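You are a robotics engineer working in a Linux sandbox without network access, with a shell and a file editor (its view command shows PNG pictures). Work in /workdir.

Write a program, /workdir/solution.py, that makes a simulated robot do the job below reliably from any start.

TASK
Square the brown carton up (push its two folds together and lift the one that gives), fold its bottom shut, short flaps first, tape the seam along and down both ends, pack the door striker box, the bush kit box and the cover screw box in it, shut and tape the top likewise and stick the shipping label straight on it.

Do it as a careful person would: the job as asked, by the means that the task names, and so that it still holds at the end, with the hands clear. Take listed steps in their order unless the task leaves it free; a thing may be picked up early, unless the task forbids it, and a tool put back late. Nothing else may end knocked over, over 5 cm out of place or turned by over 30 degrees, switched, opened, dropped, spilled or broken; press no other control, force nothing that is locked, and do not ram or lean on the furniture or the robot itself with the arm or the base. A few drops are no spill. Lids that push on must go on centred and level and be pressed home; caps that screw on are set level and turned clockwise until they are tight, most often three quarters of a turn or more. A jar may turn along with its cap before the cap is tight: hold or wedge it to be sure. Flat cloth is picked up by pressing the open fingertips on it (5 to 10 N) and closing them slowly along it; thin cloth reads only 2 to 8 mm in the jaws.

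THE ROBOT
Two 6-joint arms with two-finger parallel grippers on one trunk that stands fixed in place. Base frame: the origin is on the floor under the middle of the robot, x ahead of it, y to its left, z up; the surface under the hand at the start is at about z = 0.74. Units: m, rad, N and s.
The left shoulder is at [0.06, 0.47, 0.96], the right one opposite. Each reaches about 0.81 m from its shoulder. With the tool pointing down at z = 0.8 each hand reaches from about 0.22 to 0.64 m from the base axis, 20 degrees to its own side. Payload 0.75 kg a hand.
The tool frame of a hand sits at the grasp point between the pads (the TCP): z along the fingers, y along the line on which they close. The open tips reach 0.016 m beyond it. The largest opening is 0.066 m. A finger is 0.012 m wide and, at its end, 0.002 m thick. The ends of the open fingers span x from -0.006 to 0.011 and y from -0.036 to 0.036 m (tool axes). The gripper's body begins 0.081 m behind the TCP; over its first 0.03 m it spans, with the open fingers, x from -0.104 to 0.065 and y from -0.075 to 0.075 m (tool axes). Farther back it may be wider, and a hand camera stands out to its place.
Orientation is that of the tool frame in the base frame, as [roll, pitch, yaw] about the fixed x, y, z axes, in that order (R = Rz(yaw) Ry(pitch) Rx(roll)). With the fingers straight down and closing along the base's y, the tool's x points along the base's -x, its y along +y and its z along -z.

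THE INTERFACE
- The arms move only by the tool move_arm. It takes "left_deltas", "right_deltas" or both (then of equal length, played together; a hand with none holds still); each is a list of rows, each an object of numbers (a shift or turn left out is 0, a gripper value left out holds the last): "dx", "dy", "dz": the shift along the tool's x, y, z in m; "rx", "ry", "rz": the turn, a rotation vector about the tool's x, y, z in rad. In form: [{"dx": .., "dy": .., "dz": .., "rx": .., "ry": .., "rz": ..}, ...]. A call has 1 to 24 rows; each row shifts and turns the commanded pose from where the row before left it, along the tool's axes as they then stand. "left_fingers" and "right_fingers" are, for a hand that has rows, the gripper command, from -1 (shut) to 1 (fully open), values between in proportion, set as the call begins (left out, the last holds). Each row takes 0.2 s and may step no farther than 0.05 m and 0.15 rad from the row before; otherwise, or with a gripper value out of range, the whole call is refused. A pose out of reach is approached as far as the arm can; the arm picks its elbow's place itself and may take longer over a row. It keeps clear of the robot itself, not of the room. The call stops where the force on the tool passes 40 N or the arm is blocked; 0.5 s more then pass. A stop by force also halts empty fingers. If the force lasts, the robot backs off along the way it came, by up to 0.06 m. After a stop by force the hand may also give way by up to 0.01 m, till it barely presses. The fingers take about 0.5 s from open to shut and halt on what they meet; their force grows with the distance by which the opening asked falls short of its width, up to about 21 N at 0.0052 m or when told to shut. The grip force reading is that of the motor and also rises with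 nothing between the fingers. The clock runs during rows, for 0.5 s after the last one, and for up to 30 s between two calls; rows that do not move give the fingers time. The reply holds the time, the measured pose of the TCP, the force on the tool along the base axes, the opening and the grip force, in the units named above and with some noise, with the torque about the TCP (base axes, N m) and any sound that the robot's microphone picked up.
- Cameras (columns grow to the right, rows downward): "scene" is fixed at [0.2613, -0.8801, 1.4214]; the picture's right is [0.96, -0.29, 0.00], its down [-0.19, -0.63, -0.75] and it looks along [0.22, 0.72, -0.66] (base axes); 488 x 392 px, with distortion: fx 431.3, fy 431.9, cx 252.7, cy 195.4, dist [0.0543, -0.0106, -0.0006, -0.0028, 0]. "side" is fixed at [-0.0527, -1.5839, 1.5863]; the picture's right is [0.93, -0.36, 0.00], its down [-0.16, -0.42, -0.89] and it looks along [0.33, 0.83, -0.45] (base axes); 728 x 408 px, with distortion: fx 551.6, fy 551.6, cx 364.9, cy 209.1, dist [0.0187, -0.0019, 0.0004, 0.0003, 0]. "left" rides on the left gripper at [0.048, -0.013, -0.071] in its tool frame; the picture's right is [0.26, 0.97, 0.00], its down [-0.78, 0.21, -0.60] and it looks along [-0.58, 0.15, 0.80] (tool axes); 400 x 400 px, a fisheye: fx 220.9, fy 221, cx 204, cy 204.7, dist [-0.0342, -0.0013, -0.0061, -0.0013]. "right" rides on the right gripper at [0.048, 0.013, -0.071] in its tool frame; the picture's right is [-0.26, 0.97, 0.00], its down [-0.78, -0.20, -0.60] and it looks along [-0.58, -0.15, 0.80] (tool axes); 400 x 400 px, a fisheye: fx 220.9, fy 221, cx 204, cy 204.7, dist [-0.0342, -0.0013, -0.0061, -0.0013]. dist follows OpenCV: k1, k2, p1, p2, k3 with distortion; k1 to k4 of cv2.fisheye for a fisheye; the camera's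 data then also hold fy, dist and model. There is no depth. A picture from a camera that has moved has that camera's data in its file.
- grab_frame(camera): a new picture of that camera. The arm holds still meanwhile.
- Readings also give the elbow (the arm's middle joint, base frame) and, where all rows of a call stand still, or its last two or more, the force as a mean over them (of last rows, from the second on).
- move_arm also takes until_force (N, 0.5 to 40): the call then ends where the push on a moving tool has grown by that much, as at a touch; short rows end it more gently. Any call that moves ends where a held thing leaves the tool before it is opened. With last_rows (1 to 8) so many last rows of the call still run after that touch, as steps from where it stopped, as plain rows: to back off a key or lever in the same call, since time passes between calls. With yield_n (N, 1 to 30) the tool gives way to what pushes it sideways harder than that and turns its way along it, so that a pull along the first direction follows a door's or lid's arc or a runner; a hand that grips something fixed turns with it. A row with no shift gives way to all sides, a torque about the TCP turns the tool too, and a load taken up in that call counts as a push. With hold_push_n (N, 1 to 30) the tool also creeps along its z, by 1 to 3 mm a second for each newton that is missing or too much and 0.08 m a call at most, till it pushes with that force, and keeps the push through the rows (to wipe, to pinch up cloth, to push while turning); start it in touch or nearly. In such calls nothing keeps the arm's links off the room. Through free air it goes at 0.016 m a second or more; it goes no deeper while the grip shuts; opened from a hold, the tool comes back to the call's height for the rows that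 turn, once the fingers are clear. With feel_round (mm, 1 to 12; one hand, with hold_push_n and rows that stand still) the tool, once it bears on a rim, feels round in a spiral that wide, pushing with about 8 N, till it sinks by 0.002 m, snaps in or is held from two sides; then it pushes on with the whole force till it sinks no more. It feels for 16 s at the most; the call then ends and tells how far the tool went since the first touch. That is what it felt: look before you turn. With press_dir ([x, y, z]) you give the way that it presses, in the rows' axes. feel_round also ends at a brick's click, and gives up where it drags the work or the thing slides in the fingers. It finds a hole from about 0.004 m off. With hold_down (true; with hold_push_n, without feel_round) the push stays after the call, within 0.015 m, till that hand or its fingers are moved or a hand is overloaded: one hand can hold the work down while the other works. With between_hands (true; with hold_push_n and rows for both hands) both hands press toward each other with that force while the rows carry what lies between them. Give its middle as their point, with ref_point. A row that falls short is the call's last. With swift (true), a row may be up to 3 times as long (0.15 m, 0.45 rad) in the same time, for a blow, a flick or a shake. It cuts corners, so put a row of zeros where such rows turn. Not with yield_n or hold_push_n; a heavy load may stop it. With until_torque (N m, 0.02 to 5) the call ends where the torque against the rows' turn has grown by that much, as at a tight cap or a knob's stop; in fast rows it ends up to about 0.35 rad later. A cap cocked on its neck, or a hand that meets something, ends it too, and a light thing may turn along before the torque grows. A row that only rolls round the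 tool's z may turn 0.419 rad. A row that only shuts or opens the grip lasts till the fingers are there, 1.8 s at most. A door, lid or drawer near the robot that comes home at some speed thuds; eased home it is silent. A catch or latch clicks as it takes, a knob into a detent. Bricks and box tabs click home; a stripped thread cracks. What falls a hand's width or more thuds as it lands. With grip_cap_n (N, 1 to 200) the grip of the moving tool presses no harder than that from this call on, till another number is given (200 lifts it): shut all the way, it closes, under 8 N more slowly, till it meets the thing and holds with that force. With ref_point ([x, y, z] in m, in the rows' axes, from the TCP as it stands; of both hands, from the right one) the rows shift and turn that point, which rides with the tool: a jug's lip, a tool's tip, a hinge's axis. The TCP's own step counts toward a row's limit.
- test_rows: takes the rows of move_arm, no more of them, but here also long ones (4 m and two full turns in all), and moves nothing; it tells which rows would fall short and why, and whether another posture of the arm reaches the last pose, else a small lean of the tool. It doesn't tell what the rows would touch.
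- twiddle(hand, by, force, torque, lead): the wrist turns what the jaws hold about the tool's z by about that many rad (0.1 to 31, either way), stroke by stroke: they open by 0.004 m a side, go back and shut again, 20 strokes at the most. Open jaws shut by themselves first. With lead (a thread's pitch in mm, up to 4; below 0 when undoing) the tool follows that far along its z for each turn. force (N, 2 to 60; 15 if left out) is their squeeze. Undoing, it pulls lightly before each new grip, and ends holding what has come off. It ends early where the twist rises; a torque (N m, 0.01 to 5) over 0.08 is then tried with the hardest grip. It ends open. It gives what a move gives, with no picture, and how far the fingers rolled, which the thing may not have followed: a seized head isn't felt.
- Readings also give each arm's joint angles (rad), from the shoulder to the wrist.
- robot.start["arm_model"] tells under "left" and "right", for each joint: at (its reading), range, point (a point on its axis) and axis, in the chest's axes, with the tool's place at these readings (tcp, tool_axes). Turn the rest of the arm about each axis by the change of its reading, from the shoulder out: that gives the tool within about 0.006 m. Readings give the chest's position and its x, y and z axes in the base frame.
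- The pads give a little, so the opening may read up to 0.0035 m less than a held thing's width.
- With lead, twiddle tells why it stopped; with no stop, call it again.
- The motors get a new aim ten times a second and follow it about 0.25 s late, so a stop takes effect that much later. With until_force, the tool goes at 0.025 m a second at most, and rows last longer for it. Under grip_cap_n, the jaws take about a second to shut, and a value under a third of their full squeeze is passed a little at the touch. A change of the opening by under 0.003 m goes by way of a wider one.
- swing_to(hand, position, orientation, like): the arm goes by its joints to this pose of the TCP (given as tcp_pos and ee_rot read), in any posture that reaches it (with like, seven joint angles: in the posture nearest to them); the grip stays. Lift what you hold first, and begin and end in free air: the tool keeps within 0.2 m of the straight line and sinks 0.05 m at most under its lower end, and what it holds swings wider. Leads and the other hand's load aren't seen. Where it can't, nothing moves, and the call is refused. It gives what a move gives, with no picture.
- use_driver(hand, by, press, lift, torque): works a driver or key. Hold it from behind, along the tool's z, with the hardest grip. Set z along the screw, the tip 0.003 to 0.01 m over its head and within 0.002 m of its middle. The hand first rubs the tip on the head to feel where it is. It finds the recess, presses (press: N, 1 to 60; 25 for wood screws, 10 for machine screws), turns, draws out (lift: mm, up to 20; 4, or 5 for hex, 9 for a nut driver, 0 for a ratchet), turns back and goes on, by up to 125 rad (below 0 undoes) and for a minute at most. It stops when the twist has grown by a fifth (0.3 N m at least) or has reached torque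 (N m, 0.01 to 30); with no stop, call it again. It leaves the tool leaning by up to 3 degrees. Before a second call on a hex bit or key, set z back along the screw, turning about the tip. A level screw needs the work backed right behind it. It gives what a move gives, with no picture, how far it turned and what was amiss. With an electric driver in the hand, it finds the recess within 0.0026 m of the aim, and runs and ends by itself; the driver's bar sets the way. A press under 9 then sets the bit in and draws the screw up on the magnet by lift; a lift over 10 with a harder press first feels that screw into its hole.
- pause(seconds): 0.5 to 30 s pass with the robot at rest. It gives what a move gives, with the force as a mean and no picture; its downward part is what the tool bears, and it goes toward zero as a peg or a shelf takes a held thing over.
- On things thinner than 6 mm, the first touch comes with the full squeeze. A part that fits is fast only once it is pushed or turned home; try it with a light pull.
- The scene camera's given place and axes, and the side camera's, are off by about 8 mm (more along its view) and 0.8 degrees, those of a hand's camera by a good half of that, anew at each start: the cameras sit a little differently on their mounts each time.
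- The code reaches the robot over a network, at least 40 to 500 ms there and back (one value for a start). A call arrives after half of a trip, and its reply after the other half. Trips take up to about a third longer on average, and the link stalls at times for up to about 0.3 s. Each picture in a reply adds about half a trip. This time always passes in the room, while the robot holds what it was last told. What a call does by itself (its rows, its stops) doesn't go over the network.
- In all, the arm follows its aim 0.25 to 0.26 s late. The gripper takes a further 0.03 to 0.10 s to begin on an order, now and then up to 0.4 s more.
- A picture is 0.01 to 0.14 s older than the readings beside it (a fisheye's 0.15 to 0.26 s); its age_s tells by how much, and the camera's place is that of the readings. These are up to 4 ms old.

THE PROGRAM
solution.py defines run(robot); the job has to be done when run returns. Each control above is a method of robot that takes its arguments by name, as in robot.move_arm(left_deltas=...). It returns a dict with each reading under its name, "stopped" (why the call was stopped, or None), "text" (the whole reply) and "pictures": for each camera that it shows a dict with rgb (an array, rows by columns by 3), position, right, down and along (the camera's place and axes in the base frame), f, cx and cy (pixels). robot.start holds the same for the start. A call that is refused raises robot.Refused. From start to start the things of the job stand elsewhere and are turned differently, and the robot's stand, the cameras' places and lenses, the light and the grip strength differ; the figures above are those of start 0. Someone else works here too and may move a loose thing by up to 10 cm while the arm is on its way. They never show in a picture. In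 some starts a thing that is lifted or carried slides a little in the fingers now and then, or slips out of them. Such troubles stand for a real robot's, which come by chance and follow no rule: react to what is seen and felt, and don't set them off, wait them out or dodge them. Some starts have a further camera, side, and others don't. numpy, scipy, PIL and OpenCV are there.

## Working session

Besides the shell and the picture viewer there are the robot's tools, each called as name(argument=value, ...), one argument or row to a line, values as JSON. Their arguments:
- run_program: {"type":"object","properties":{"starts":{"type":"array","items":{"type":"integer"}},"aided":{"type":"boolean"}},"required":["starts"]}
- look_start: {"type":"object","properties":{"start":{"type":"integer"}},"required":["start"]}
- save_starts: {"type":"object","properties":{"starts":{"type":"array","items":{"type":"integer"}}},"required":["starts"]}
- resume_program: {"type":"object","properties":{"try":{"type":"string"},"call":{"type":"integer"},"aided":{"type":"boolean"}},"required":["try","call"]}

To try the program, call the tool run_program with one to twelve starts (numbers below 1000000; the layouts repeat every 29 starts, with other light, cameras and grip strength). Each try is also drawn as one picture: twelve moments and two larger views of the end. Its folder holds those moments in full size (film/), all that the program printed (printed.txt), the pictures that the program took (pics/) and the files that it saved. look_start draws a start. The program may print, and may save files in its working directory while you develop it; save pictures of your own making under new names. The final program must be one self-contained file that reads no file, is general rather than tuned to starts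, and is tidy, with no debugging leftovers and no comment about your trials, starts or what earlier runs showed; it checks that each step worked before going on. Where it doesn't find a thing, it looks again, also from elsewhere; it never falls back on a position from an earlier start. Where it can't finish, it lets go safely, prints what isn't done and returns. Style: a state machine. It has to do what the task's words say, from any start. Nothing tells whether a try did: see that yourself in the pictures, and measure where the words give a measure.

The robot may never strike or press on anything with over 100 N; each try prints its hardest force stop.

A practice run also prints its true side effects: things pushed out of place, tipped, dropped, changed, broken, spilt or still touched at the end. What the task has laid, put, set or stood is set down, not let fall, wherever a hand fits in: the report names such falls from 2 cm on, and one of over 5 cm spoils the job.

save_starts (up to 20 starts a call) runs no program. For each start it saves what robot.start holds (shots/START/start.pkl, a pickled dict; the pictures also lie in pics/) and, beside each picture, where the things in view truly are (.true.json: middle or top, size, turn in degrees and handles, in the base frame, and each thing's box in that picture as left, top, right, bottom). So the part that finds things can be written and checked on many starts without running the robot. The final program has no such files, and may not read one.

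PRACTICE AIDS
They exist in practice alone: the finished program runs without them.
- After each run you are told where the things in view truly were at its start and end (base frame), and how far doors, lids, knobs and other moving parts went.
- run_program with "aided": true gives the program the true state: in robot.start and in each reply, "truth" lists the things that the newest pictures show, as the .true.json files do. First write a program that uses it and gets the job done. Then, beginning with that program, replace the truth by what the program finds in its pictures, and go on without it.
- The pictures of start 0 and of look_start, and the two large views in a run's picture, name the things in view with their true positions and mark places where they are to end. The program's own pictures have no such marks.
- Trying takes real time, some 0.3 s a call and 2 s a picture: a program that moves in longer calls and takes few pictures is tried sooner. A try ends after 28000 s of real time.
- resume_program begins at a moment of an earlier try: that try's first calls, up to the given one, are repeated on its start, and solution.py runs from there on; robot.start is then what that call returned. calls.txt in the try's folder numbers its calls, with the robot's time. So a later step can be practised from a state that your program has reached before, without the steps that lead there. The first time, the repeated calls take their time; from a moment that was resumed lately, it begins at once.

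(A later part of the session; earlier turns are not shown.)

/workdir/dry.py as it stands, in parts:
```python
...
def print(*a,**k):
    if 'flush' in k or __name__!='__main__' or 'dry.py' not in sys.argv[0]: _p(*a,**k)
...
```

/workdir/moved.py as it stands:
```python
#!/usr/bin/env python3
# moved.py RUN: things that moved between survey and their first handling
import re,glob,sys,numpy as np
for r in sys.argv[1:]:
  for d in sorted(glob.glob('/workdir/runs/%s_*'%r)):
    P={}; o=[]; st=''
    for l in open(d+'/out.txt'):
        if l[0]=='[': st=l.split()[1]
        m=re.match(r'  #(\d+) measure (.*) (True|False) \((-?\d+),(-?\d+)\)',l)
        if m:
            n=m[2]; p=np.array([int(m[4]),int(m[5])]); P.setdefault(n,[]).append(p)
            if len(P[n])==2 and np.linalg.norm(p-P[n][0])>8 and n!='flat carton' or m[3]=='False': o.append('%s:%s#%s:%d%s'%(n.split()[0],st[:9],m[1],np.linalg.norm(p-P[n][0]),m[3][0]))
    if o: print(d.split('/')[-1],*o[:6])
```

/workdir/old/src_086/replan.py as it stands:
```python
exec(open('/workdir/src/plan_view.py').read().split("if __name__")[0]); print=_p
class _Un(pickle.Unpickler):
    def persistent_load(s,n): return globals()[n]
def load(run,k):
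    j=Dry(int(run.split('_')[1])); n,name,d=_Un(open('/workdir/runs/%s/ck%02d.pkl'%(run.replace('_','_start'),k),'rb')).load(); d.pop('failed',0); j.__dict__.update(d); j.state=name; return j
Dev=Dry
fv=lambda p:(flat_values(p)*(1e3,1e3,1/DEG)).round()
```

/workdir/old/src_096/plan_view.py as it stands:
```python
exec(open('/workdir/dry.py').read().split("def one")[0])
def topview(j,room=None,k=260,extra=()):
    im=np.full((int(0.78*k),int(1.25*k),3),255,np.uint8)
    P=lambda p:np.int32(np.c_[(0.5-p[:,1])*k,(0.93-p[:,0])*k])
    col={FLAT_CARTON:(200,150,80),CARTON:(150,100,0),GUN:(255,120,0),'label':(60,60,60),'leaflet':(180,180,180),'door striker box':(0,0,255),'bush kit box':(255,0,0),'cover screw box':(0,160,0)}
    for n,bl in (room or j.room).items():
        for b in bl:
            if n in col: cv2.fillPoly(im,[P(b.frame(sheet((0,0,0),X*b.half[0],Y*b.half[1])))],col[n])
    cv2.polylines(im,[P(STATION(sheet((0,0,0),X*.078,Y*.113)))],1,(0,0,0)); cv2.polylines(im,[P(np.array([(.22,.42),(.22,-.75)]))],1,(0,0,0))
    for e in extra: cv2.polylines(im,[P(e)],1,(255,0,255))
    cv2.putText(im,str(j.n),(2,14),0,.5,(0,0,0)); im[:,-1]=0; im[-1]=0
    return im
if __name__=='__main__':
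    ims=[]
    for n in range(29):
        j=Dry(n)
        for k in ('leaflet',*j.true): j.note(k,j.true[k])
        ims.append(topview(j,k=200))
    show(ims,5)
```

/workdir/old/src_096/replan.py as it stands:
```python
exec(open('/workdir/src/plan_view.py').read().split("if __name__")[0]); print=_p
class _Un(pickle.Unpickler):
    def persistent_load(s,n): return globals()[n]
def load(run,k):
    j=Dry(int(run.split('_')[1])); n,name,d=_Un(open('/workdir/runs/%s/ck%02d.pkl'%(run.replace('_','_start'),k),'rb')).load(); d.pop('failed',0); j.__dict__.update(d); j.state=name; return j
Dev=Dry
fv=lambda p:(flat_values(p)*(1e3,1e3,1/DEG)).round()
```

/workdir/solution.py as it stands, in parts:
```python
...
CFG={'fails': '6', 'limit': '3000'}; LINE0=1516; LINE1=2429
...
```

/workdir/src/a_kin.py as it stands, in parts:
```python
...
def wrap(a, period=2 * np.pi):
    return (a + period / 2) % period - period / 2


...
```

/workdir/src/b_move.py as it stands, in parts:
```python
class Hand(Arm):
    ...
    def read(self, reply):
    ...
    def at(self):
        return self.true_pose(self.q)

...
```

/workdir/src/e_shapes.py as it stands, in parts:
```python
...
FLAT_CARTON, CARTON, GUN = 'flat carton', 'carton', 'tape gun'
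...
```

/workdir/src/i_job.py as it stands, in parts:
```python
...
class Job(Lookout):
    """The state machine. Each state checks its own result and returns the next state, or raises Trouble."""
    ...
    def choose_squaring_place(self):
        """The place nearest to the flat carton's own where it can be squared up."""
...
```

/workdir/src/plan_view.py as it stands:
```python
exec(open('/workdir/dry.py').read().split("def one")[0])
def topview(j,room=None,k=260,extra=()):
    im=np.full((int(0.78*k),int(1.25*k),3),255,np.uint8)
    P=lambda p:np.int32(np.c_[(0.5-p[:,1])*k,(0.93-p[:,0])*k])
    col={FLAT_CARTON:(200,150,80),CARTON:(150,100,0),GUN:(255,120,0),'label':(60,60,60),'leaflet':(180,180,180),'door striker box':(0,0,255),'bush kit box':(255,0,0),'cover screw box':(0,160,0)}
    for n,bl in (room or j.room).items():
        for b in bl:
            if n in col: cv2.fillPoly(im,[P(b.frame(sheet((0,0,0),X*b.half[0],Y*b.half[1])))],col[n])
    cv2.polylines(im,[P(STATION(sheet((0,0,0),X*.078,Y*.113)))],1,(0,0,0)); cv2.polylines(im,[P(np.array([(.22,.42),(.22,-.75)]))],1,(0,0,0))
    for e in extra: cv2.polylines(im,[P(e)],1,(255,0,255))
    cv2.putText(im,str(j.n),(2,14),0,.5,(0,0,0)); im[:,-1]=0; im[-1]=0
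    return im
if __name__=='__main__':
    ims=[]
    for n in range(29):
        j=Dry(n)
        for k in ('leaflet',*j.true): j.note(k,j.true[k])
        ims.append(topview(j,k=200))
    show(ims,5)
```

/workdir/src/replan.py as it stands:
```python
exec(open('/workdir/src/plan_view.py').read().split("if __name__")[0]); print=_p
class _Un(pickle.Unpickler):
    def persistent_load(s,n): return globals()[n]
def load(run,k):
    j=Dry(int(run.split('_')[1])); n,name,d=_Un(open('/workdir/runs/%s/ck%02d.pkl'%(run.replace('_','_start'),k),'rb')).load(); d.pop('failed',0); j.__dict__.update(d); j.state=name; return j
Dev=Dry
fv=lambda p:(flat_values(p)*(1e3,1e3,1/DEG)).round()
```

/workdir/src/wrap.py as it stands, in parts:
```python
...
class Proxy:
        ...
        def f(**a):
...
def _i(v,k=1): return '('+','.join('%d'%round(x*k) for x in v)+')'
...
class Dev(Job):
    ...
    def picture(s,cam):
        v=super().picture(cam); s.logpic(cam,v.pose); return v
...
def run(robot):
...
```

View /workdir/v/m.png

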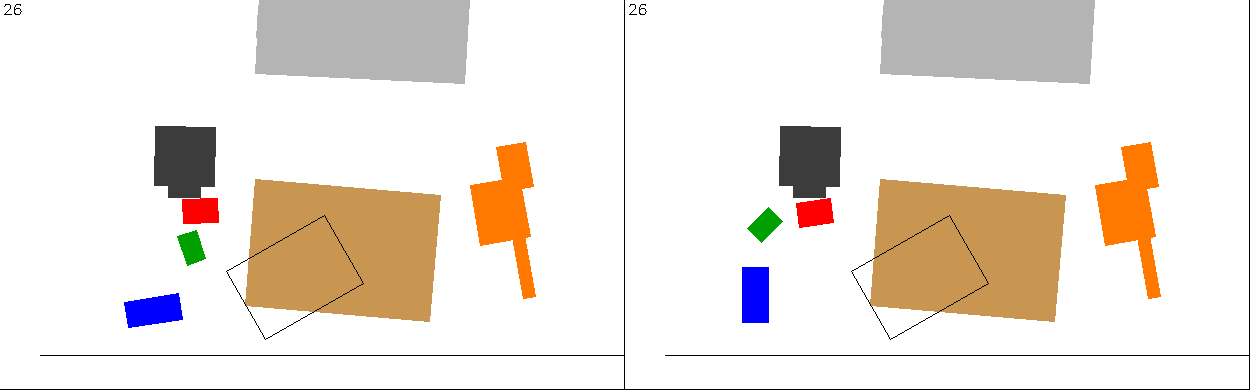

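```bash
cd /workdir && grep -v '^  #' runs/097_start70/out.txt | cut -c1-200 | head -90
```

```text
[1] survey #0 t0 r0
  learnt (-7,9)0.1 (7,5,-2,-74,50,-66,-3,-1,-3,-3,9,-4,-2,3,4,-5) (-1,5,4,34,34,14,3,1,1,4,-3,6,-2,-4,-3,0)
[2] make_room #78 t149 r131
[3] make_room #93 t178 r156
[4] make_room #116 t211 r188
make_room: the bush kit box cannot be gripped where it is
   at Trouble [('make_room', 121), ('park', 195), ('pick', 222)]
[5] trouble #127
[6] recover #127 t221 r198
[7] make_room #139 t237 r212
[8] make_room #160 t267 r238
[9] square_up #160 t267 r238
   miss 2.9 -0.4
   miss -0.2 0.1
70 73 71 69 65 62 square_up: the fingers have slipped off the folds
   at Trouble [('square_up', 360), ('push_folds', 346)]
[10] trouble #190
[11] recover #190 t304 r275
[12] make_room #201 t319 r287
[13] make_room #217 t354 r312
[14] make_room #231 t384 r334
[15] make_room #245 t414 r358
[16] make_room #259 t445 r379
[17] make_room #273 t475 r398
[18] make_room #287 t506 r418
[19] make_room #301 t534 r436
[20] make_room #315 t560 r454
[21] make_room #329 t585 r471
[22] make_room #343 t609 r490
[23] make_room #357 t633 r506
[24] give_up #357 t633 r506
END t645 r514 left: 8
```

```bash
cd /workdir && sed -n 50,135p src/h_poses.py
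```

```text
def fold_hold(hand, frame, opening, slant, force=0.0, out=0.0):
    """Shut fingers in the crease of one fold; `slant` is their angle to the long walls, in degrees."""
    corner = Y * HALF_LONG + vec(np.sin(opening * DEG), np.cos(opening * DEG), 0) * HALF_WIDE
    outward = unit(corner) * hand.sign
    R = axes(vec(-np.sin(slant * DEG), -hand.sign * np.cos(slant * DEG), 0), x=Z)
    pose = frame @ put(TIP + X * 0.0025, corner * hand.sign + outward * (0.002 + out), R)
    return pose.pushing(-force * frame.R @ outward)


def lying_hold(hand, place, opening, force=0.0, out=0.0):
    slant = 54 - 0.1 * opening if hand.side == LEFT else 68 - 0.55 * opening
    return fold_hold(hand, lying_frame(place, opening * DEG), opening, slant, force, out)


def standing_hold(hand, place, opening, force=0.0, out=0.0):
    """The carton stands bottom up; the line between the held folds keeps its direction as it opens."""
    def slope(a):
        return np.arctan2(HALF_WIDE * np.sin(a * DEG), HALF_LONG + HALF_WIDE * np.cos(a * DEG))

    turn = slope(90) - slope(opening)
    frame = place @ Pose(Z * BOTTOM_UP, rz(turn) @ rx(np.pi))
    return fold_hold(hand, frame, opening, (15 if hand.side == LEFT else 0) - hand.sign * turn / DEG, force, out)


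def standing_up(hand, flat, place):
    opening, force = SQUARING[-1]
    first = lying_frame(flat, opening * DEG)
    over, last = Pose(place(0, 0, 0.22), first.R), place @ Pose(Z * 0.2, rx(np.pi))
    lying, slant = lying_hold(hand, flat, opening, force), 20 if hand.side == LEFT else 10
    return [lying + Z * 0.1] + [fold_hold(hand, over.toward(last, s), 85, slant, force) for s in np.linspace(0, 1, 7)] \
        + [standing_hold(hand, place, 90, force)]


def clamp(hand, frame, force, dip, out=0.0):
    """Open fingers against a short wall; the frame is in the carton's middle."""
    s, edge = -hand.sign, end_corner(dip)
    pose = frame @ put(edge, (0, s * (OUTER_LONG + out), -edge[0]), aim(-90 * s, dip))
    return pose.pushing(-s * force * frame.R @ Y)


def clamped_way(hand, stages):
    """Comes down, clamps the carton, takes it through stages of (frame, force, dip) and leaves it."""
    (start, _, dip), (end, _, last_dip) = stages[0], stages[-1]
    return [clamp(hand, start, 0, dip, 0.05) + Z * 0.04, clamp(hand, start, 0, dip, 0.02), clamp(hand, start, 0, dip),
            *(clamp(hand, *stage) for stage in stages), clamp(hand, end, 0, last_dip),
            clamp(hand, end, 0, last_dip, 0.025), clamp(hand, end, 0, last_dip, 0.06) + Z * 0.05]


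def turning_over(hand, start, end, height):
    low, high = BOTTOM_UP - 0.012, UPRIGHT + 0.012
    turning = [(end @ Pose(Z * height, ry(-a * DEG)), 9, np.interp(a, (0, 150, 180), (25, -25, -45))) for a in range(0, 181, 15)]
    setting = [(end @ Pose(Z * (high + z), ry(np.pi)), force, -48) for z, force in ((0.012, 8), (0.002, 6))]
    return clamped_way(hand, [(start + Z * low, 9, 25), (start + Z * (low + 0.02), 9, 25), *turning, *setting])


def shifting(hand, start, end, middle, force):
    frames = [start.toward(end, s) + Z * (middle + 0.018) for s in np.linspace(0, 1, 5)]
    return clamped_way(hand, [(frame, force, 30) for frame in (frames[0] - Z * 0.008, *frames, frames[-1] - Z * 0.008)])


def short_flap(hand, top, angle, off=0.0):
    """Shut fingers on the outside of the short flap at this hand's end."""
    hinge = Pose((0, HALF_LONG, -0.005), rx(angle * DEG))
    dip = np.interp(angle, (0, 90, 135), (25, 48, 62))
    return own_end(hand, top) @ put(TIP, hinge(0, 0.007 + off, 0.06), aim(-90, dip, -45 * hand.sign))


def pinch(hand, top, angle, out=0.0):
    """Fingers on the end of a long flap: the far one for the left hand, the near one for the right."""
    hinge = own_end(hand, top) @ Pose((MID_WIDE, 0, -0.002), ry(-angle * DEG))
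    return hinge @ put(TIP, (0, 0.085 + out, 0.058), aim(-90, 1 + 4 * hand.sign))


def pinching(hand, top):
    return [pinch(hand, top, 0, 0.07) + Z * 0.02, pinch(hand, top, 0, 0.045), *(pinch(hand, top, a) for a in (0, 40, 80))]


def wedge(top, z):
    """Open fingers between the edges of the short flaps, to keep them down."""
    return top @ put(TIP, (-0.028, 0, z), aim(180, 96))


def seam_hold(top, angle, off=0.0, force=0.0):
    """One open finger of the left hand on the far flap; when that is shut, the other is on the near flap."""
```

View /workdir/runs/097_start70/film.png

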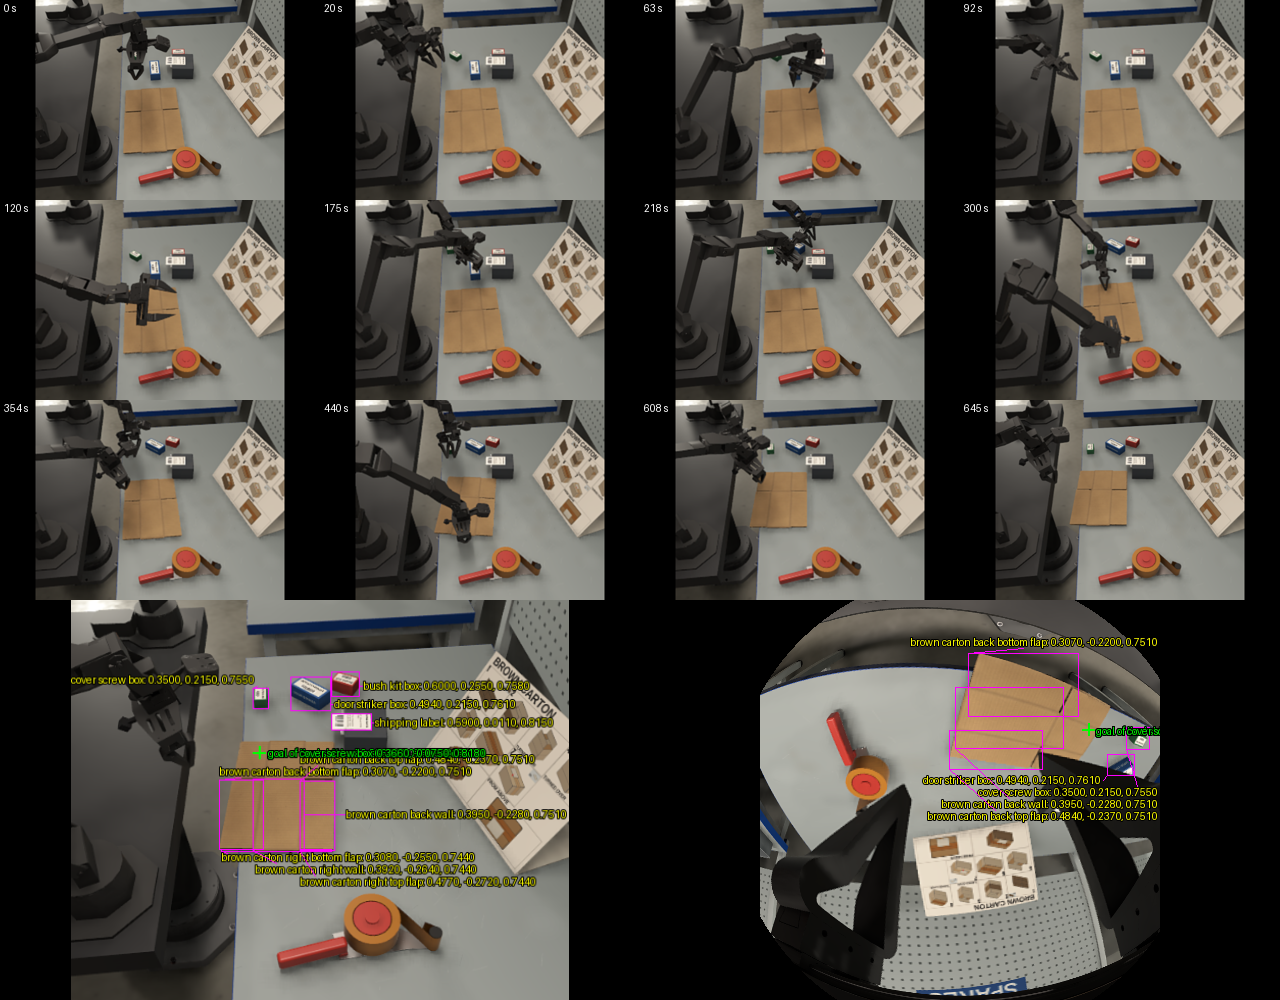

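```bash
cd /workdir && export OMP_NUM_THREADS=1 OPENBLAS_NUM_THREADS=1 && cat > /tmp/a.py <<'E'
import sys; sys.argv=['x']
exec(open('/workdir/src/replan.py').read())
for k in (9,12,13,14,15,16,17,18,19,20,21,22,23):
    j=load('097_70',k)
    print(k,j.state,fv(j.places[FLAT_CARTON]), fv(j.choose_squaring_place()) if k in (12,13,16,23) else '')
E
python3 /tmp/a.py; cat tlog.py | head -30
```

```text
9 square_up [ 444. -212.  -90.] 
12 make_room [ 450. -148.  -90.] [ 410. -175.  -90.]
13 make_room [ 439. -146.  -90.] [ 410. -175.  -90.]
14 make_room [ 439. -140.  -93.] 
15 make_room [ 438. -132.  -97.] 
16 make_room [ 439. -129.  -99.] [ 410. -175.  -90.]
17 make_room [ 439. -125. -101.] 
18 make_room [ 440. -122. -102.] 
19 make_room [ 435. -114. -107.] 
20 make_room [ 435. -113. -107.] 
21 make_room [ 393. -106.  -92.] 
22 make_room [401. -85. -95.] 
23 make_room [403. -73. -95.] [ 380. -130.  -90.]
#!/usr/bin/env python3
# tlog.py RUN_start : one compact line per taping attempt (true roller x,y,z; in-hand rot; gap)
import sys,re
for a in sys.argv[1:]:
    o=[]
    for l in open('/workdir/runs/%s/out.txt'%a.replace('_','_start')):
        m=re.match(r'   (\w+) +\((.*?)\) (?:true\((.*?)\) rot\((.*?)\))? F\(.*\) g([\d.]+) *(.*)',l)
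        if m:
            t,b,tr,r,g,h=m.groups()
            if t=='grasp': o.append('\n%s g%s'%(a[4:],g)); continue
            o.append('%s[%s|%s|%s]%s'%({'roll':''}.get(t,t),tr or '~'+b,r or '',g,'r'*h.count('rip')+'S'*h.count('snap')))
        elif re.match(r'\w*(tape|gun)\w*: ',l): o.append('!!'+l.split(':')[0])
        elif re.match(r'\[\d+\] (turn_over|put_gun)',l): o.append('OK')
    print(' '.join(o)[1:])
```

```bash
cd /workdir && ls; sed -n 1,140p src/z_dev.py 2>/dev/null | cut -c1-220 | head -120; ls src
```

```text
cal.pkl
dry.py
dry1.txt
ed.py
exp.py
exp_far.py
exp_flip.py
exp_putback.py
exp_stroke.py
exp_stroke2.py
exp_tape.py
hook.py
last.sh
mk.py
moved.py
near.py
near2.py
old
out.sh
pics
pv.py
resume.pkl
runs
shots
solution.py
src
start0
sum.sh
tapes.py
tlog.py
truth.pkl
v
a_kin.py
b_move.py
base0.py
bot0.py
c_cam.py
cam0.py
crop.py
d_room.py
e_shapes.py
f_see.py
fitcal.py
g_look.py
h_poses.py
i_job.py
kin.py
lab.py
lib0.py
mont.py
plan_view.py
plotlay.py
pnp.py
replan.py
why.py
wrap.py
```

```bash
cd /workdir && cat src/wrap.py | cut -c1-260; cat last.sh
```

```text
# ================= development wrapper =================
import pickle, time, sys, types, traceback, os, io
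np.set_printoptions(linewidth=220, suppress=True)
class _Pk(pickle.Pickler):
    def persistent_id(s,o):
        if isinstance(o,type) and globals().get(o.__name__) is o and o.__module__==Pose.__module__: return o.__name__
class _Un(pickle.Unpickler):
    def persistent_load(s,n): return globals()[n]
class Proxy:
    def __init__(s,r): s.r=r; s.start=r.start; s.Refused=r.Refused; s.n=0; s.last=None; s.T={}; s.t0=time.time(); s.t=r.start['t']
    def __getattr__(s,k):
        def f(**a):
            if time.time()-s.t0>float(CFG.get('limit',1300)) and k not in('grab_frame','pause'): raise KeyboardInterrupt('DEV real-time limit')
            s.n+=1
            if int(CFG.get('skip',0)): CFG['skip']=int(CFG['skip'])-1; return s.start
            try: s.last=getattr(s.r,k)(**a)
            except s.Refused as e: s.n-=1; k=='swing_to' or print('   REFUSED',k,str(e)[:150]); raise
            s.t=s.last.get('t',s.t)
            for t in s.last.get('truth') or []: s.T[t['name']]=t
            return s.last
        return f
def _tr(T):
    o=[]
    for t in sorted(T or [],key=lambda t:t['name']):
        n=t['name']
        if 'now' in t:
            if abs(t['now'])>=1 and n[-9:]!='back wall': o.append(''.join(w[0] for w in n.split()[2:])+'=%g'%t['now'])
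        elif n=='brown carton': o.append(f"yaw{t['yaw']:g} tilt{t['tilt']}")
        elif n=='brown carton inside': o.append('in'+str(t.get('centre') or t.get('top')).replace(' ',''))
        elif 'tape' in n and 'gun' not in n: o.append(str({k:v for k,v in t.items() if k!='box'})[:200])
    return ' '.join(o)
def _i(v,k=1): return '('+','.join('%d'%round(x*k) for x in v)+')'
HANDLE_T=vec(-0.0934,-0.0170,0.0000)
class Dev(Job):
    def __init__(s,robot):
        super().__init__(Proxy(robot)); s.log=[]; s.t0=time.time(); s.name=''; s.k=0
    def take(s,reply,moved):
        aims={h:h.aim for h in moved}; gaps={h:h.gap for h in moved}
        super().take(reply,moved)
        extra=[l[:160] for l in reply['text'].split('\n') if l and not l.startswith(('t:','left_','right_','chest','right joints','left joints','stops so far'))]
        if moved and s.name in CFG.get('v','') and not any(f.name in('travel','settle') for f in traceback.extract_stack()) or reply['stopped'] or any('heard' in l and l.replace('rip','').strip(' ,')!='heard:' or 'short' in l for l in extra):
            line=[f.lineno-LINE0 for f in traceback.extract_stack() if f.filename==Job.run.__code__.co_filename and LINE0<f.lineno<LINE1][-1:]
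            print('  #%d L%s'%(s.robot.n,line[0] if line else ''),' '.join(h.side[0]+_i(aims[h].p,1e3)+'e'+_i(h.at.p-aims[h].p,1e3)+'F'+_i(h.force)+'g%.1f'%(h.gap*1e3) for h in moved),*extra)
    def picture(s,cam):
        v=super().picture(cam); s.logpic(cam,v.pose); return v
    def logpic(s,cam,pose=None):
        r=s.robot.last; pose=pose or s.right.at@s.right.lens
        s.log.append(dict(kind='pic',cam=cam,n=s.robot.n,state=s.name,pic=r['pictures'][cam],truth=r.get('truth'),q={k:h.q for k,h in s.hands.items()},errors={k:h.errors for k,h in s.hands.items()},gap={k:h.gap for k,h in s.hands.items()},mount=(pose.p,pose.R)
    def snap(s,*cams):
        for c in cams or ['scene']: s.picture(c)
        print('  #%d T'%s.robot.n,_tr(s.robot.last.get('truth')))
    def true_gun(s):
        t={t['name']:t for t in s.robot.last.get('truth') or []}.get('red tape gun')
        if not t: return None
        g=s.right.at@s.gun_grip.inv; c=vec(*t['centre'])
        def miss(v): R=rot(v)@g.R; return np.r_[(c+R@HANDLE_T-t['handles'][0])/.0005,(np.arccos(np.clip(R[2,2],-1,1))/DEG-t['tilt'])/.4,wrap(np.arctan2(R[1,0],R[0,0])-t['yaw']*DEG)/DEG/.4*np.hypot(*R[:2,0]),v/.1]
        return Pose(c,rot(least_squares(miss,np.zeros(3)).x)@g.R)
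    def say(s,t,pic=True):
        o=''
        if pic:
            View(s.robot.grab_frame(camera=RIGHT)['pictures'][RIGHT]); s.logpic(RIGHT); g=s.true_gun(); i=s.robot.T.get('brown carton inside')
            if g:
                top=Pose((*(i.get('centre') or i['top'])[:2],s.top.p[2]),s.top.R); e=(s.right.at@s.gun_grip.inv).inv@g
                o='true'+_i(top.inv(g(ROLLER)),1e3)+' rot'+_i(rotvec(e.R)/DEG)
        print('   %-7s'%t,_i(s.roller_at(),1e3),o,'F'+_i(s.top.R.T@s.right.force),'g%.1f'%(s.right.gap*1e3),s.heard*(t=='roll'))
    nf=0
    def trouble(s):
        s.nf+=1; print('   at',type(sys.exc_info()[1]).__name__,[(f.name,f.lineno-LINE0) for f in traceback.extract_tb(sys.exc_info()[2])][1:4]); s.snap(*s.fixed,*HANDS); s.k+=1; s.save('trouble'); print('[%d] trouble #%d'%(s.k,s.robot.n))
    def err(s,name):
        t=s.robot.T.get({FLAT_CARTON:'brown carton',GUN:'red tape gun','label':'shipping label'}.get(name,name)); p=s.places.get(name)
        if t and p is not None: return _i(p.p[:2]-t['centre'][:2],1e3)+'%.1f'%(wrap(p.yaw-(t['yaw']+90*(name=='label'))*DEG,np.pi*(1+(name in(FLAT_CARTON,GUN))))/DEG)
    def measure(s,name,views):
        ok=super().measure(name,views); p=s.places[name]; print('  #%d measure'%s.robot.n,name,ok,_i(p.p[:2],1e3),'%.0f'%(p.yaw/DEG),'err',s.err(name)); return ok
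    def measure_carton(s,views,*a,**k):
        ok=super().measure_carton(views,*a,**k); p=s.places[CARTON]
        print('  #%d carton'%s.robot.n,ok,_i(p.p[:2],1e3),'%.1f'%(p.yaw/DEG),'op%.0f'%(s.opening/DEG),_i(s.flaps/DEG),'| T',_tr(s.robot.last.get('truth'))); return ok
    def learn_arms(s):
        super().learn_arms(); print('  learnt',s.err(FLAT_CARTON),*(_i(h.errors,1e3) for h in s.both))
    def save(s,name):
        d={k:v for k,v in s.__dict__.items() if k not in('robot','log','t0','reply')}; d['failed']=s.name if name=='trouble' else s.failed and s.failed.__name__
        with open('ck%02d.pkl'%s.k,'wb') as f: _Pk(f).dump((s.robot.n,name,d))
        pickle.dump(s.log,open('log.pkl','wb'))
    def step(s,state):
        s.k+=1; s.name=state.__name__; s.save(s.name)
        print('[%d] %s #%d t%.0f r%.0f'%(s.k,s.name,s.robot.n,s.robot.t,time.time()-s.t0))
        if s.k>s.k0+1 and s.name in CFG.get('stop','').split(',') or s.nf>int(CFG.get('fails',0)): s.snap(*s.fixed); return None
        return super().step(state)
HOOK
def run(robot):
    o=sys.stdout; sys.stdout=open('out.txt','w',buffering=1); j=Dev(robot); state=None
    try:
        if robot.start['t']>0:
            n,name,d=_Un(open('/workdir/resume.pkl','rb')).load(); j.__dict__.update(d); j.robot.n=n; j.k-=1; j.failed=getattr(j,d['failed'] or j.name); name=name.replace('trouble','recover')
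            for h in j.both:
                if 'skip' not in CFG and norm(h.reading.p-robot.start[h.side+'_tcp_pos'])>0.004: raise Exception('STATE MISMATCH %s'%[_i(robot.start[h.side+'_tcp_pos']-h.reading.p,1e3) for h in j.both])
                h.read(robot.start)
            state=getattr(j,CFG.get('at',name))
        j.k0=j.k; j.nf=0; state=state or j.survey
        while state: state=j.step(state)
    except BaseException:
        print('\n'.join(l[:170] for l in traceback.format_exc(limit=-4).split('\n') if '^^' not in l)); j.snap(*j.fixed); j.k+=1; j.save('end'); print('[%d] end #%d'%(j.k,j.robot.n))
    finally:
        pickle.dump(j.log,open('log.pkl','wb')); print('END t%.0f r%.0f'%(j.robot.t,time.time()-j.t0),'left:',len(j.goals)); sys.stdout=o
#!/bin/bash
# usage: last.sh COLS WIDTH [pattern]  -> montage of the last run's pictures
rm -f /workdir/v/m.png; d=$(ls -dt /workdir/runs/*/ | head -1); echo $d; cd $d/pics; python3 /workdir/src/mont.py $1 $2 $(ls *.png | grep -v '^000' | grep -E "${3:-.}")
```

```bash
cd /workdir && python3 - <<'E'
p='src/wrap.py'; s=open(p).read()
old=s[s.index("        if moved and s.name in CFG.get('v','')"):s.index("    def picture(s,cam):")]
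new='''        stack=traceback.extract_stack()
        line=[f.lineno-LINE0 for f in stack if f.filename==Job.run.__code__.co_filename and LINE0<f.lineno<LINE1][-1:]
        text=' '.join(['  #%d L%s'%(s.robot.n,line[0] if line else ''),*(h.side[0]+_i(aims[h].p,1e3)+'e'+_i(h.at.p-aims[h].p,1e3)+'F'+_i(h.force)+'g%.1f'%(h.gap*1e3) for h in moved),*extra])
        kind=''.join(f.name[0] for f in stack if f.name in('travel','settle'))
        if moved:
            with open('moves.txt','a') as f: f.write(text+' '+kind+'\\n')
            s.log.append(dict(kind='move',n=s.robot.n,state=s.name,q={k:h.q for k,h in s.hands.items()},at={k:(h.at.p,h.at.R) for k,h in s.hands.items()}))
        if moved and s.name in CFG.get('v','') and not kind or reply['stopped'] or any('heard' in l and l.replace('rip','').strip(' ,')!='heard:' or 'short' in l for l in extra): print(text)
'''
s=s.replace(old,new); open(p,'w').write(s)
E
grep -n "kind" pv.py src/lab.py tapes.py near.py near2.py moved.py | cut -c1-160; ls runs/097_start70/pics | grep png | tr '\n' ' '; sed -n 165,192p runs/097_start70/calls.txt | cut -c1-150
```

```text
src/lab.py:10:        if l['kind']!='pic' or (cams and l['cam'] not in cams): continue
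000_left.png 000_right.png 000_scene.png 000_side.png 005_scene.png 008_left.png 012_left.png 016_left.png 022_left.png 026_left.png 031_left.png 035_left.png 043_right.png 047_right.png 052_right.png 057_right.png 062_right.png 069_right.png 074_right.png 079_scene.png 080_side.png 083_right.png 087_left.png 090_right.png 094_left.png 097_left.png 102_left.png 122_left.png 125_left.png 129_left.png 146_left.png 147_scene.png 148_side.png 150_left.png 152_right.png 162_left.png 165_right.png 170_left.png 173_left.png 177_left.png 198_left.png 200_right.png 201_scene.png 215_scene.png 216_side.png 218_left.png 220_right.png 228_left.png 232_right.png 246_left.png 250_right.png 262_left.png 265_right.png 277_left.png 281_right.png 293_left.png 296_right.png 308_left.png 311_right.png 323_left.png 326_right.png 338_left.png 341_right.png 353_left.png 356_right.png 368_left.png 371_right.png 382_left.png 386_right.png 397_left.png 400_right.png 165 277.4 s move_arm
166 279.5 s swing_to
167 281.9 s move_arm
168 283.1 s pause
169 283.4 s grab_frame
170 284.7 s pause
171 285.0 s grab_frame
172 285.3 s grab_frame
173 287.8 s move_arm
174 288.9 s move_arm
175 290.1 s move_arm
176 291.1 s move_arm
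177 292.2 s move_arm
178 293.6 s move_arm
179 294.5 s move_arm
180 295.7 s move_arm
181 296.9 s move_arm
182 298.1 s move_arm
183 299.4 s move_arm
184 300.5 s move_arm
185 300.7 s grab_frame
186 301.1 s grab_frame
187 302.5 s pause
188 302.7 s grab_frame
189 304.1 s pause
190 304.3 s grab_frame
191 305.4 s move_arm
192 306.6 s move_arm
```

```bash
cd /workdir && export OMP_NUM_THREADS=1 && ./pv.py 097_70 4 1 169 171 172 186 188 190 185; sed -n 1,200p src/b_move.py
```

```text
class Hand(Arm):
    """An arm in use: what it reads, where it is meant to be and what it was last told."""

    def __init__(self, side, reply):
        super().__init__(side)
        self.carry()
        self.trim = np.zeros(6)
        self.trail = np.zeros(6)
        self.push = np.zeros(3)
        self.read(reply)
        self.goal, self.told = self.q.copy(), self.reading

    def carry(self, held=np.zeros((0, 4)), load=(0.0, (0, 0, 0)), bears_at=TIP):
        """Sets what the hand holds: its shape, its load and the point with which it touches the work."""
        self.held, self.load, self.bears_at = held, load, bears_at

    def read(self, reply):
        s = self.side
        self.reading = Pose(reply[s + '_tcp_pos'], Rotation.from_euler('xyz', reply[s + '_ee_rot']).as_matrix())
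        q = np.delete(np.array(reply[s + '_joint angles'], float), 2)
        J = self.jacobian(q)[:3]
        self.q = q + J.T @ np.linalg.solve(J @ J.T + 0.01 * np.eye(3), self.reading.p - self.read_pose(q).p)
        self.gap = reply[s + '_finger_gap']
        self.force = np.array(reply[s + '_contact_force'], float)

    @property
    def at(self):
        return self.true_pose(self.q)

    @property
    def aim(self):
        return self.true_pose(self.goal).pushing(self.push)

    @property
    def busy(self):
        return len(self.held) > 0 or self.push.any()

    def start_afresh(self):
        """Takes the place where the hand has ended up for the one where it is meant to be."""
        self.goal, self.trim, self.trail = self.q.copy(), np.zeros(6), np.zeros(6)
        self.told = self.command(self.goal)

    def command(self, q, push=np.zeros(3)):
        """The pose to ask for so that the joints, moving on from their last goal, come to rest at q."""
        self.trail = np.clip(self.trail + (q - self.goal) / 0.002, -1, 1)
        self.goal, self.push = q, push
        bearing = GIVE * (push @ self.jacobian(q, self.bears_at)[:3])
        return self.read_pose(q - self.sag(q, self.load) + bearing + STICTION * self.trail + self.trim)


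class Body:
    """Moves the two hands along paths of true poses."""

    def __init__(self, robot):
        self.robot = robot
        self.reply, self.heard = robot.start, ''
        self.hands = {side: Hand(side, robot.start) for side in HANDS}
        self.left, self.right = self.hands[LEFT], self.hands[RIGHT]

    def take(self, reply, moved):
        self.reply = reply
        self.heard += reply['text'].partition('heard:')[2].partition('\n')[0]
        for hand in self.hands.values():
            hand.read(reply)
        if reply['stopped']:
            for hand in moved:
                hand.start_afresh()

    def play(self, tracks, grips=None, **options):
        """Runs joint tracks ({hand: [(q, push), ...]}, of one length); False if the robot stopped on the way."""
        poses = {hand: [hand.told] + [hand.command(*step) for step in track] for hand, track in tracks.items()}
        rows = {hand: [] for hand in tracks}
        for i in range(1, len(next(iter(poses.values())))):
            parts = max(int(max(d / 0.049, a / 0.148)) + 1 for d, a in (p[i - 1].apart(p[i]) for p in poses.values()))
            for hand, p in poses.items():
                for k in range(parts):
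                    step = p[i - 1].toward(p[i], k / parts).inv @ p[i - 1].toward(p[i], (k + 1) / parts)
                    values = map(float, [*step.p, *rotvec(step.R)])
                    rows[hand].append(dict(zip(('dx', 'dy', 'dz', 'rx', 'ry', 'rz'), values)))
        for hand, gap in (grips or {}).items():
            options[hand.side + '_fingers'] = float(np.clip(gap / 0.033 - 1, -1, 1))
        for hand, p in poses.items():
            hand.told = p[-1]
        for i in range(0, len(next(iter(rows.values()))), 24):
            deltas = {hand.side + '_deltas': r[i:i + 24] for hand, r in rows.items()}
            self.take(self.robot.move_arm(**deltas, **options), tracks)
            if self.reply['stopped']:
                return False
        for hand in tracks:
            if 'out of reach' in self.reply['text'] and not hand.at.near(hand.aim, 0.04, 15):
                hand.start_afresh()
                raise Trouble(f'the {hand.side} hand has left its path')
        return True

    def tracks(self, paths, speed):
        """Joint tracks that follow straight lines through the given poses."""
        paths = {hand: [hand.aim] + (p if isinstance(p, list) else [p]) for hand, p in paths.items()}
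        tracks = {hand: [(hand.goal, hand.push)] for hand in paths}
        for i in range(1, len(next(iter(paths.values())))):
            spans = [p[i - 1].apart(p[i]) for p in paths.values()]
            count = max(int(max(d / (0.2 * speed), a / min(0.14, 1.6 * speed)) - 1e-6) + 1 for d, a in spans)
            for hand, p in paths.items():
                for k in range(count):
                    pose = p[i - 1].toward(p[i], (k + 1) / count)
                    q = hand.follow(pose, tracks[hand][-1][0], hand.bears_at)
                    if q is None:
                        raise Trouble(f'the {hand.side} hand cannot follow its path at {pose.p.round(3)}')
                    tracks[hand].append((q, pose.push))
        return {hand: track[1:] for hand, track in tracks.items()}

    def move(self, paths, speed=0.12, grips=None, **options):
        return self.play(self.tracks(paths, speed), grips, **options)

    def go(self, paths, speed=0.12, grips=None):
        """A move that must not be stopped."""
        if not self.move(paths, speed, grips):
            raise Trouble(f"a move was stopped: {self.reply['stopped']}")

    def grip(self, grips, rows=1, **options):
        return self.play({hand: [(hand.goal, hand.push)] * rows for hand in grips}, grips, **options)

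    def wait(self, seconds):
        self.take(self.robot.pause(seconds=seconds), [])

    def settle(self, *hands):
        """Takes out what is left of the servo error of hands that touch nothing."""
        for _ in range(2):
            off = [hand for hand in hands if hand.at.apart(hand.aim)[0] > 0.0015]
            if not off:
                break
            for hand in off:
                hand.trim += np.clip(hand.goal - hand.q, -0.02, 0.02)
            self.play({hand: [(hand.goal, hand.push)] for hand in off})
```

View /workdir/v/m.png

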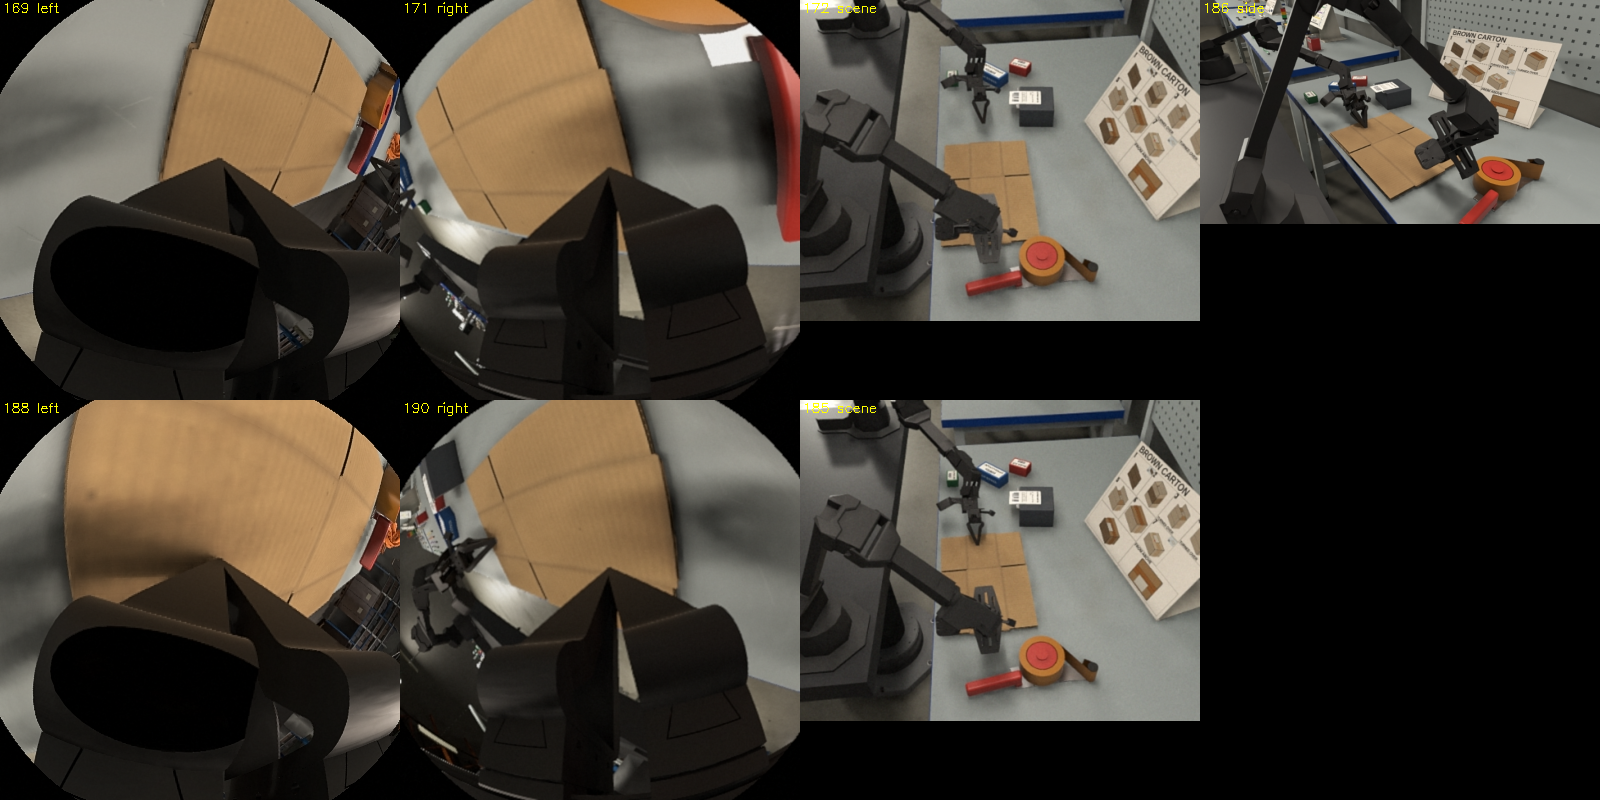

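```bash
cd /workdir && grep -n "def " src/g_look.py && sed -n '/def learn_arms/,/def sight_carton/p' src/g_look.py | head -120; cat src/lab.py | cut -c1-240; sed -n '/^class Arm/,/def jacobian/p' src/a_kin.py; grep -n "ERROR\|GIVE\|STICTION" src/a_kin.py
```

```text
9:    def __init__(self, robot):
16:    def note(self, name, place):
25:    def height(self):
28:    def picture(self, camera):
36:    def viewpoints(self, hand, target, distance, slope, but=()):
51:    def look(self, hand, target, distance, slope, but=()):
57:    def nearest_hand(self, point):
60:    def stand_back(self):
63:    def sweep(self, ys=(0.0, 0.25, -0.25, -0.55)):
71:    def search(self, name, spot, first=()):
80:    def choose_rest(self, view):
84:        def seen(hand, q):
91:    def spotter(self, name):
96:    def measure(self, name, views):
116:    def sight(self, name):
129:    def approaches(self, hand, name):
141:    def sight_fallen_gun(self):
152:    def learn_arms(self):
171:    def measure_carton(self, views, loose):
173:        def faces(place, opening=self.opening, flaps=self.flaps):
190:    def sight_carton(self, flaps, loose=0.05):
    def learn_arms(self):
        """Finds the errors of both arms from pictures of the flat carton."""
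        place, views = self.places[FLAT_CARTON], []
        for hand in self.hands.values():
            target = place(HALF_WIDE, 0, 0) - Y * hand.sign * 0.04
            postures = most_telling(hand, list(self.viewpoints(hand, target, 0.28, 65, but=[FLAT_CARTON])), 7)
            while postures:
                postures.sort(key=lambda q: -np.abs(q - hand.goal).sum())
                self.travel({hand: postures.pop()})
                views.append(self.picture(hand.side))
            self.travel({hand: self.rest[hand]})
        fit, place = calibrate(views, place, (45, 25, 12, 6, 3))
        fit, place = calibrate(views, right_way_round(views, place), (45, 25, 12, 6, 3, 3))
        if np.sort(fit.shares)[1] < 0.7:
            for hand in self.hands.values():
                hand.set_errors(np.zeros(16))
            raise Trouble('the pictures of the flat carton do not agree')
        self.note(FLAT_CARTON, place)

    def measure_carton(self, views, loose):
        """Fits the standing carton: its place, how square it is and, within `loose`, its upper flaps."""
        def faces(place, opening=self.opening, flaps=self.flaps):
            lower = np.full(4, 0 if self.middle > UPRIGHT else np.pi / 2)
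            return carton_faces(place + Z * self.middle, opening, flaps, lower)

        known = self.places[CARTON]
        spotted = (match(v, colour_mask(v, 'brown'), faces, known.p, 0.16, known.yaw + turns(-60, 61, 6), 0.005, 0.02)[1]
                   for v in views[::-1])
        for guess in chain([known], spotted):
            fit = Fit(views, 'brown', lambda v: faces(on_bench(*v[:3]), v[3], v[4:]),
                      np.r_[flat_values(guess), self.opening, self.flaps], [0.03, 0.03, 0.2, 0.15] + [loose] * 4,
                      (24, 12, 6, 3, 3))
            if fit.share > 0.6:
                self.opening, self.flaps = fit.values[3], fit.values[4:]
                self.note(CARTON, on_bench(*fit.values[:3]))
                return True
        return False

    def sight_carton(self, flaps, loose=0.05):
# offline helper: everything in one namespace
import pickle,glob,json,sys,os,types
from PIL import Image
for _f in sorted(glob.glob('/workdir/src/[a-z]_*.py')): exec(compile(open(_f).read(),_f,'exec'))
np.set_printoptions(linewidth=200,suppress=True)
_m=types.ModuleType('devpose'); _m.Pose=Pose; sys.modules['devpose']=_m
def views(run,cams=None):
    out=[]
    for l in pickle.load(open(sorted(glob.glob('/workdir/runs/'+(run.replace('_','_start') if '_' in run and 'start' not in run else run+'*')))[0]+'/log.pkl','rb')):
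        if l['kind']!='pic' or (cams and l['cam'] not in cams): continue
        hs={}
        for k in HANDS:
            if 'q' in l: h=Arm(k); h.set_errors(l['errors'][k]); h.q=l['q'][k]; h.gap=l['gap'][k]
            else: h=Hand(k,l['r'])
            hs[k]=h
        v=View(l['pic'],hs.get(l['cam']),np.vstack([arm_shape(h,h.q,h.gap) for h in hs.values()])); v.hands=hs; v.truth={t['name']:t for t in l.get('truth') or []}; v.cam=l['cam']; v.n=l.get('n'); v.pose=Pose(*l['mount']) if 'mount' in l el
    return out
def show(ims,cols,scale=1):
    ims=[cv2.resize(i if i.ndim==3 else np.dstack([i]*3),None,fx=scale,fy=scale,interpolation=cv2.INTER_AREA if scale<1 else cv2.INTER_CUBIC) for i in map(lambda i:np.clip(i,0,255).astype(np.uint8),ims)]
    H=max(i.shape[0] for i in ims); W=max(i.shape[1] for i in ims); M=np.zeros((H*-(-len(ims)//cols),W*cols,3),np.uint8)
    for n,i in enumerate(ims): M[n//cols*H:n//cols*H+i.shape[0],n%cols*W:n%cols*W+i.shape[1]]=i
    Image.fromarray(M).save('/workdir/v/m.png')
tip=vec(0,0,0.016); G=0.066
def gunR(h,n,phi):
    gz=-vec(np.cos(h*DEG),np.sin(h*DEG),0); t=-np.cross(gz,n)
    return axes(gz,x=np.cos(phi*DEG)*n+np.sin(phi*DEG)*t)
GH=Pose((-0.052,-0.017,-0.005),aim(0,56,0))
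GUNS=np.vstack([rod((-0.14,-0.017,0),(-0.04,-0.017,0),0.019,5),[(0.031+0.026*np.cos(a),0.008+0.026*np.sin(a),0,0.031) for a in np.arange(8)*np.pi/4],[(0.1,-0.03,0,0.03),(0.135,-0.043,0.012,0.018),(0.135,-0.043,-0.012,0.018)]])
GC=Pose((-0.056,-0.017,-0.009),aim(180,90,0))
def wd(a,p): return norm(p.p-p.R[:,2]*HAND-a.shoulder)
def flap(out,hinge,a,r,off=0.002):
    a=a*DEG; return hinge+r*(Z*np.cos(a)-out*np.sin(a))+off*(out*np.cos(a)+Z*np.sin(a))
def trace(arm,poses,point=tip):
    q,c=arm.entry(poses,point=point)
    if q is None: return None
    Q=[q]; lean=0
    for a,b in zip(poses,poses[1:]):
        n=int(max(a.apart(b)[0]/0.02,a.apart(b)[1]/0.1))+1
        for k in range(n):
            p=a.toward(b,(k+1)/n); q=arm.follow(p,q,point)
            if q is None: return None
            lean=max(lean,arm.true_pose(q).apart(p)[1])
        Q.append(q)
    return np.array(Q),lean/DEG
import time
TR=pickle.load(open('/workdir/truth.pkl','rb'))
def shot(s,cam='scene'):
    st=pickle.load(open(f'/workdir/shots/{s}/start.pkl','rb')); hs={h:Hand(h,st) for h in HANDS}
    if cam not in st['pictures']: return None
    return View(st['pictures'][cam],hs.get(cam),np.vstack([arm_shape(h,h.q,h.gap) for h in hs.values()]))
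def draw(v,faces,im=None,col=(0,255,0),k=1):
    if im is None: im=cv2.resize(v.rgb,None,fx=k,fy=k,interpolation=cv2.INTER_CUBIC)
    w,n=outline(v,faces)
    for a in v.project(w@np.vstack(faces)): x,y=np.round((a+0.5)*k-0.5).astype(int); im[y,x]=col
    return im
def perr(p,t,period=np.pi,off=0):
    if p is None: return 'NONE'
    return '%d,%d,%d'%(*((p.p[:2]-t['centre'][:2])*1e3).round(),round(wrap(p.yaw-(t['yaw']+off)*DEG,period)/DEG))
class Arm:
    """Kinematics of one arm. `errors` holds 6 joint zeros, the shift (3) and lean (2) of its
    foot and the shift (3) and lean (2) of its camera; with them, poses are true ones."""

    def __init__(self, side):
        self.side = side
        self.sign = 1.0 if side == RIGHT else -1.0
        self.shoulder = vec(0.06, -0.47 * self.sign, 0.96)
        self.stride = np.full(6, 0.3)
        self.set_errors(np.zeros(16))

    def set_errors(self, e):
        self.errors = e.copy()
        self.zeros = e[:6].copy()
        self.foot = put(self.shoulder, self.shoulder + e[6:9], rx(e[9]) @ ry(e[10]))
        self.lens = Pose(LENS[self.side].p + e[11:14], rx(e[14]) @ ry(e[15]) @ LENS[self.side].R)

    def chain(self, q):
        """Elbow, wrist, the six joint axes and the tool, as the motors reckon them."""
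        base = rz(self.sign * q[0])
        elbow = self.shoulder + base @ ry(q[1] + ELBOW_SET)[:, 2] * UPPER_ARM
        fore = base @ ry(q[1] + q[2]) @ rz(self.sign * q[3])
        wrist = elbow + fore[:, 2] * FOREARM
        R = fore @ ry(q[4]) @ rz(self.sign * q[5])
        s = self.sign
        joints = np.array([s * Z, base[:, 1], base[:, 1], s * fore[:, 2], fore[:, 1], s * R[:, 2]])
        return elbow, wrist, joints, Pose(wrist + R[:, 2] * HAND, R)

    def read_pose(self, q):
        return self.chain(q)[3]

    def true_pose(self, q):
        return self.foot @ self.read_pose(q + self.zeros)

    def jacobian(self, q, point=(0, 0, 0)):
138:GIVE = vec(10, 2.4, 2.4, 9, 8, 9) * 1e-3            # rad that a joint yields per N m
139:STICTION = vec(3.7, 11, 7.5, 3, 2, 4.5) * 1e-3      # rad that a moving joint trails by
248:        return GIVE * (torque + vec(0, forearm + 3.97 * np.sin(q[1] + ELBOW_SET), forearm, 0, 0, 0))
```

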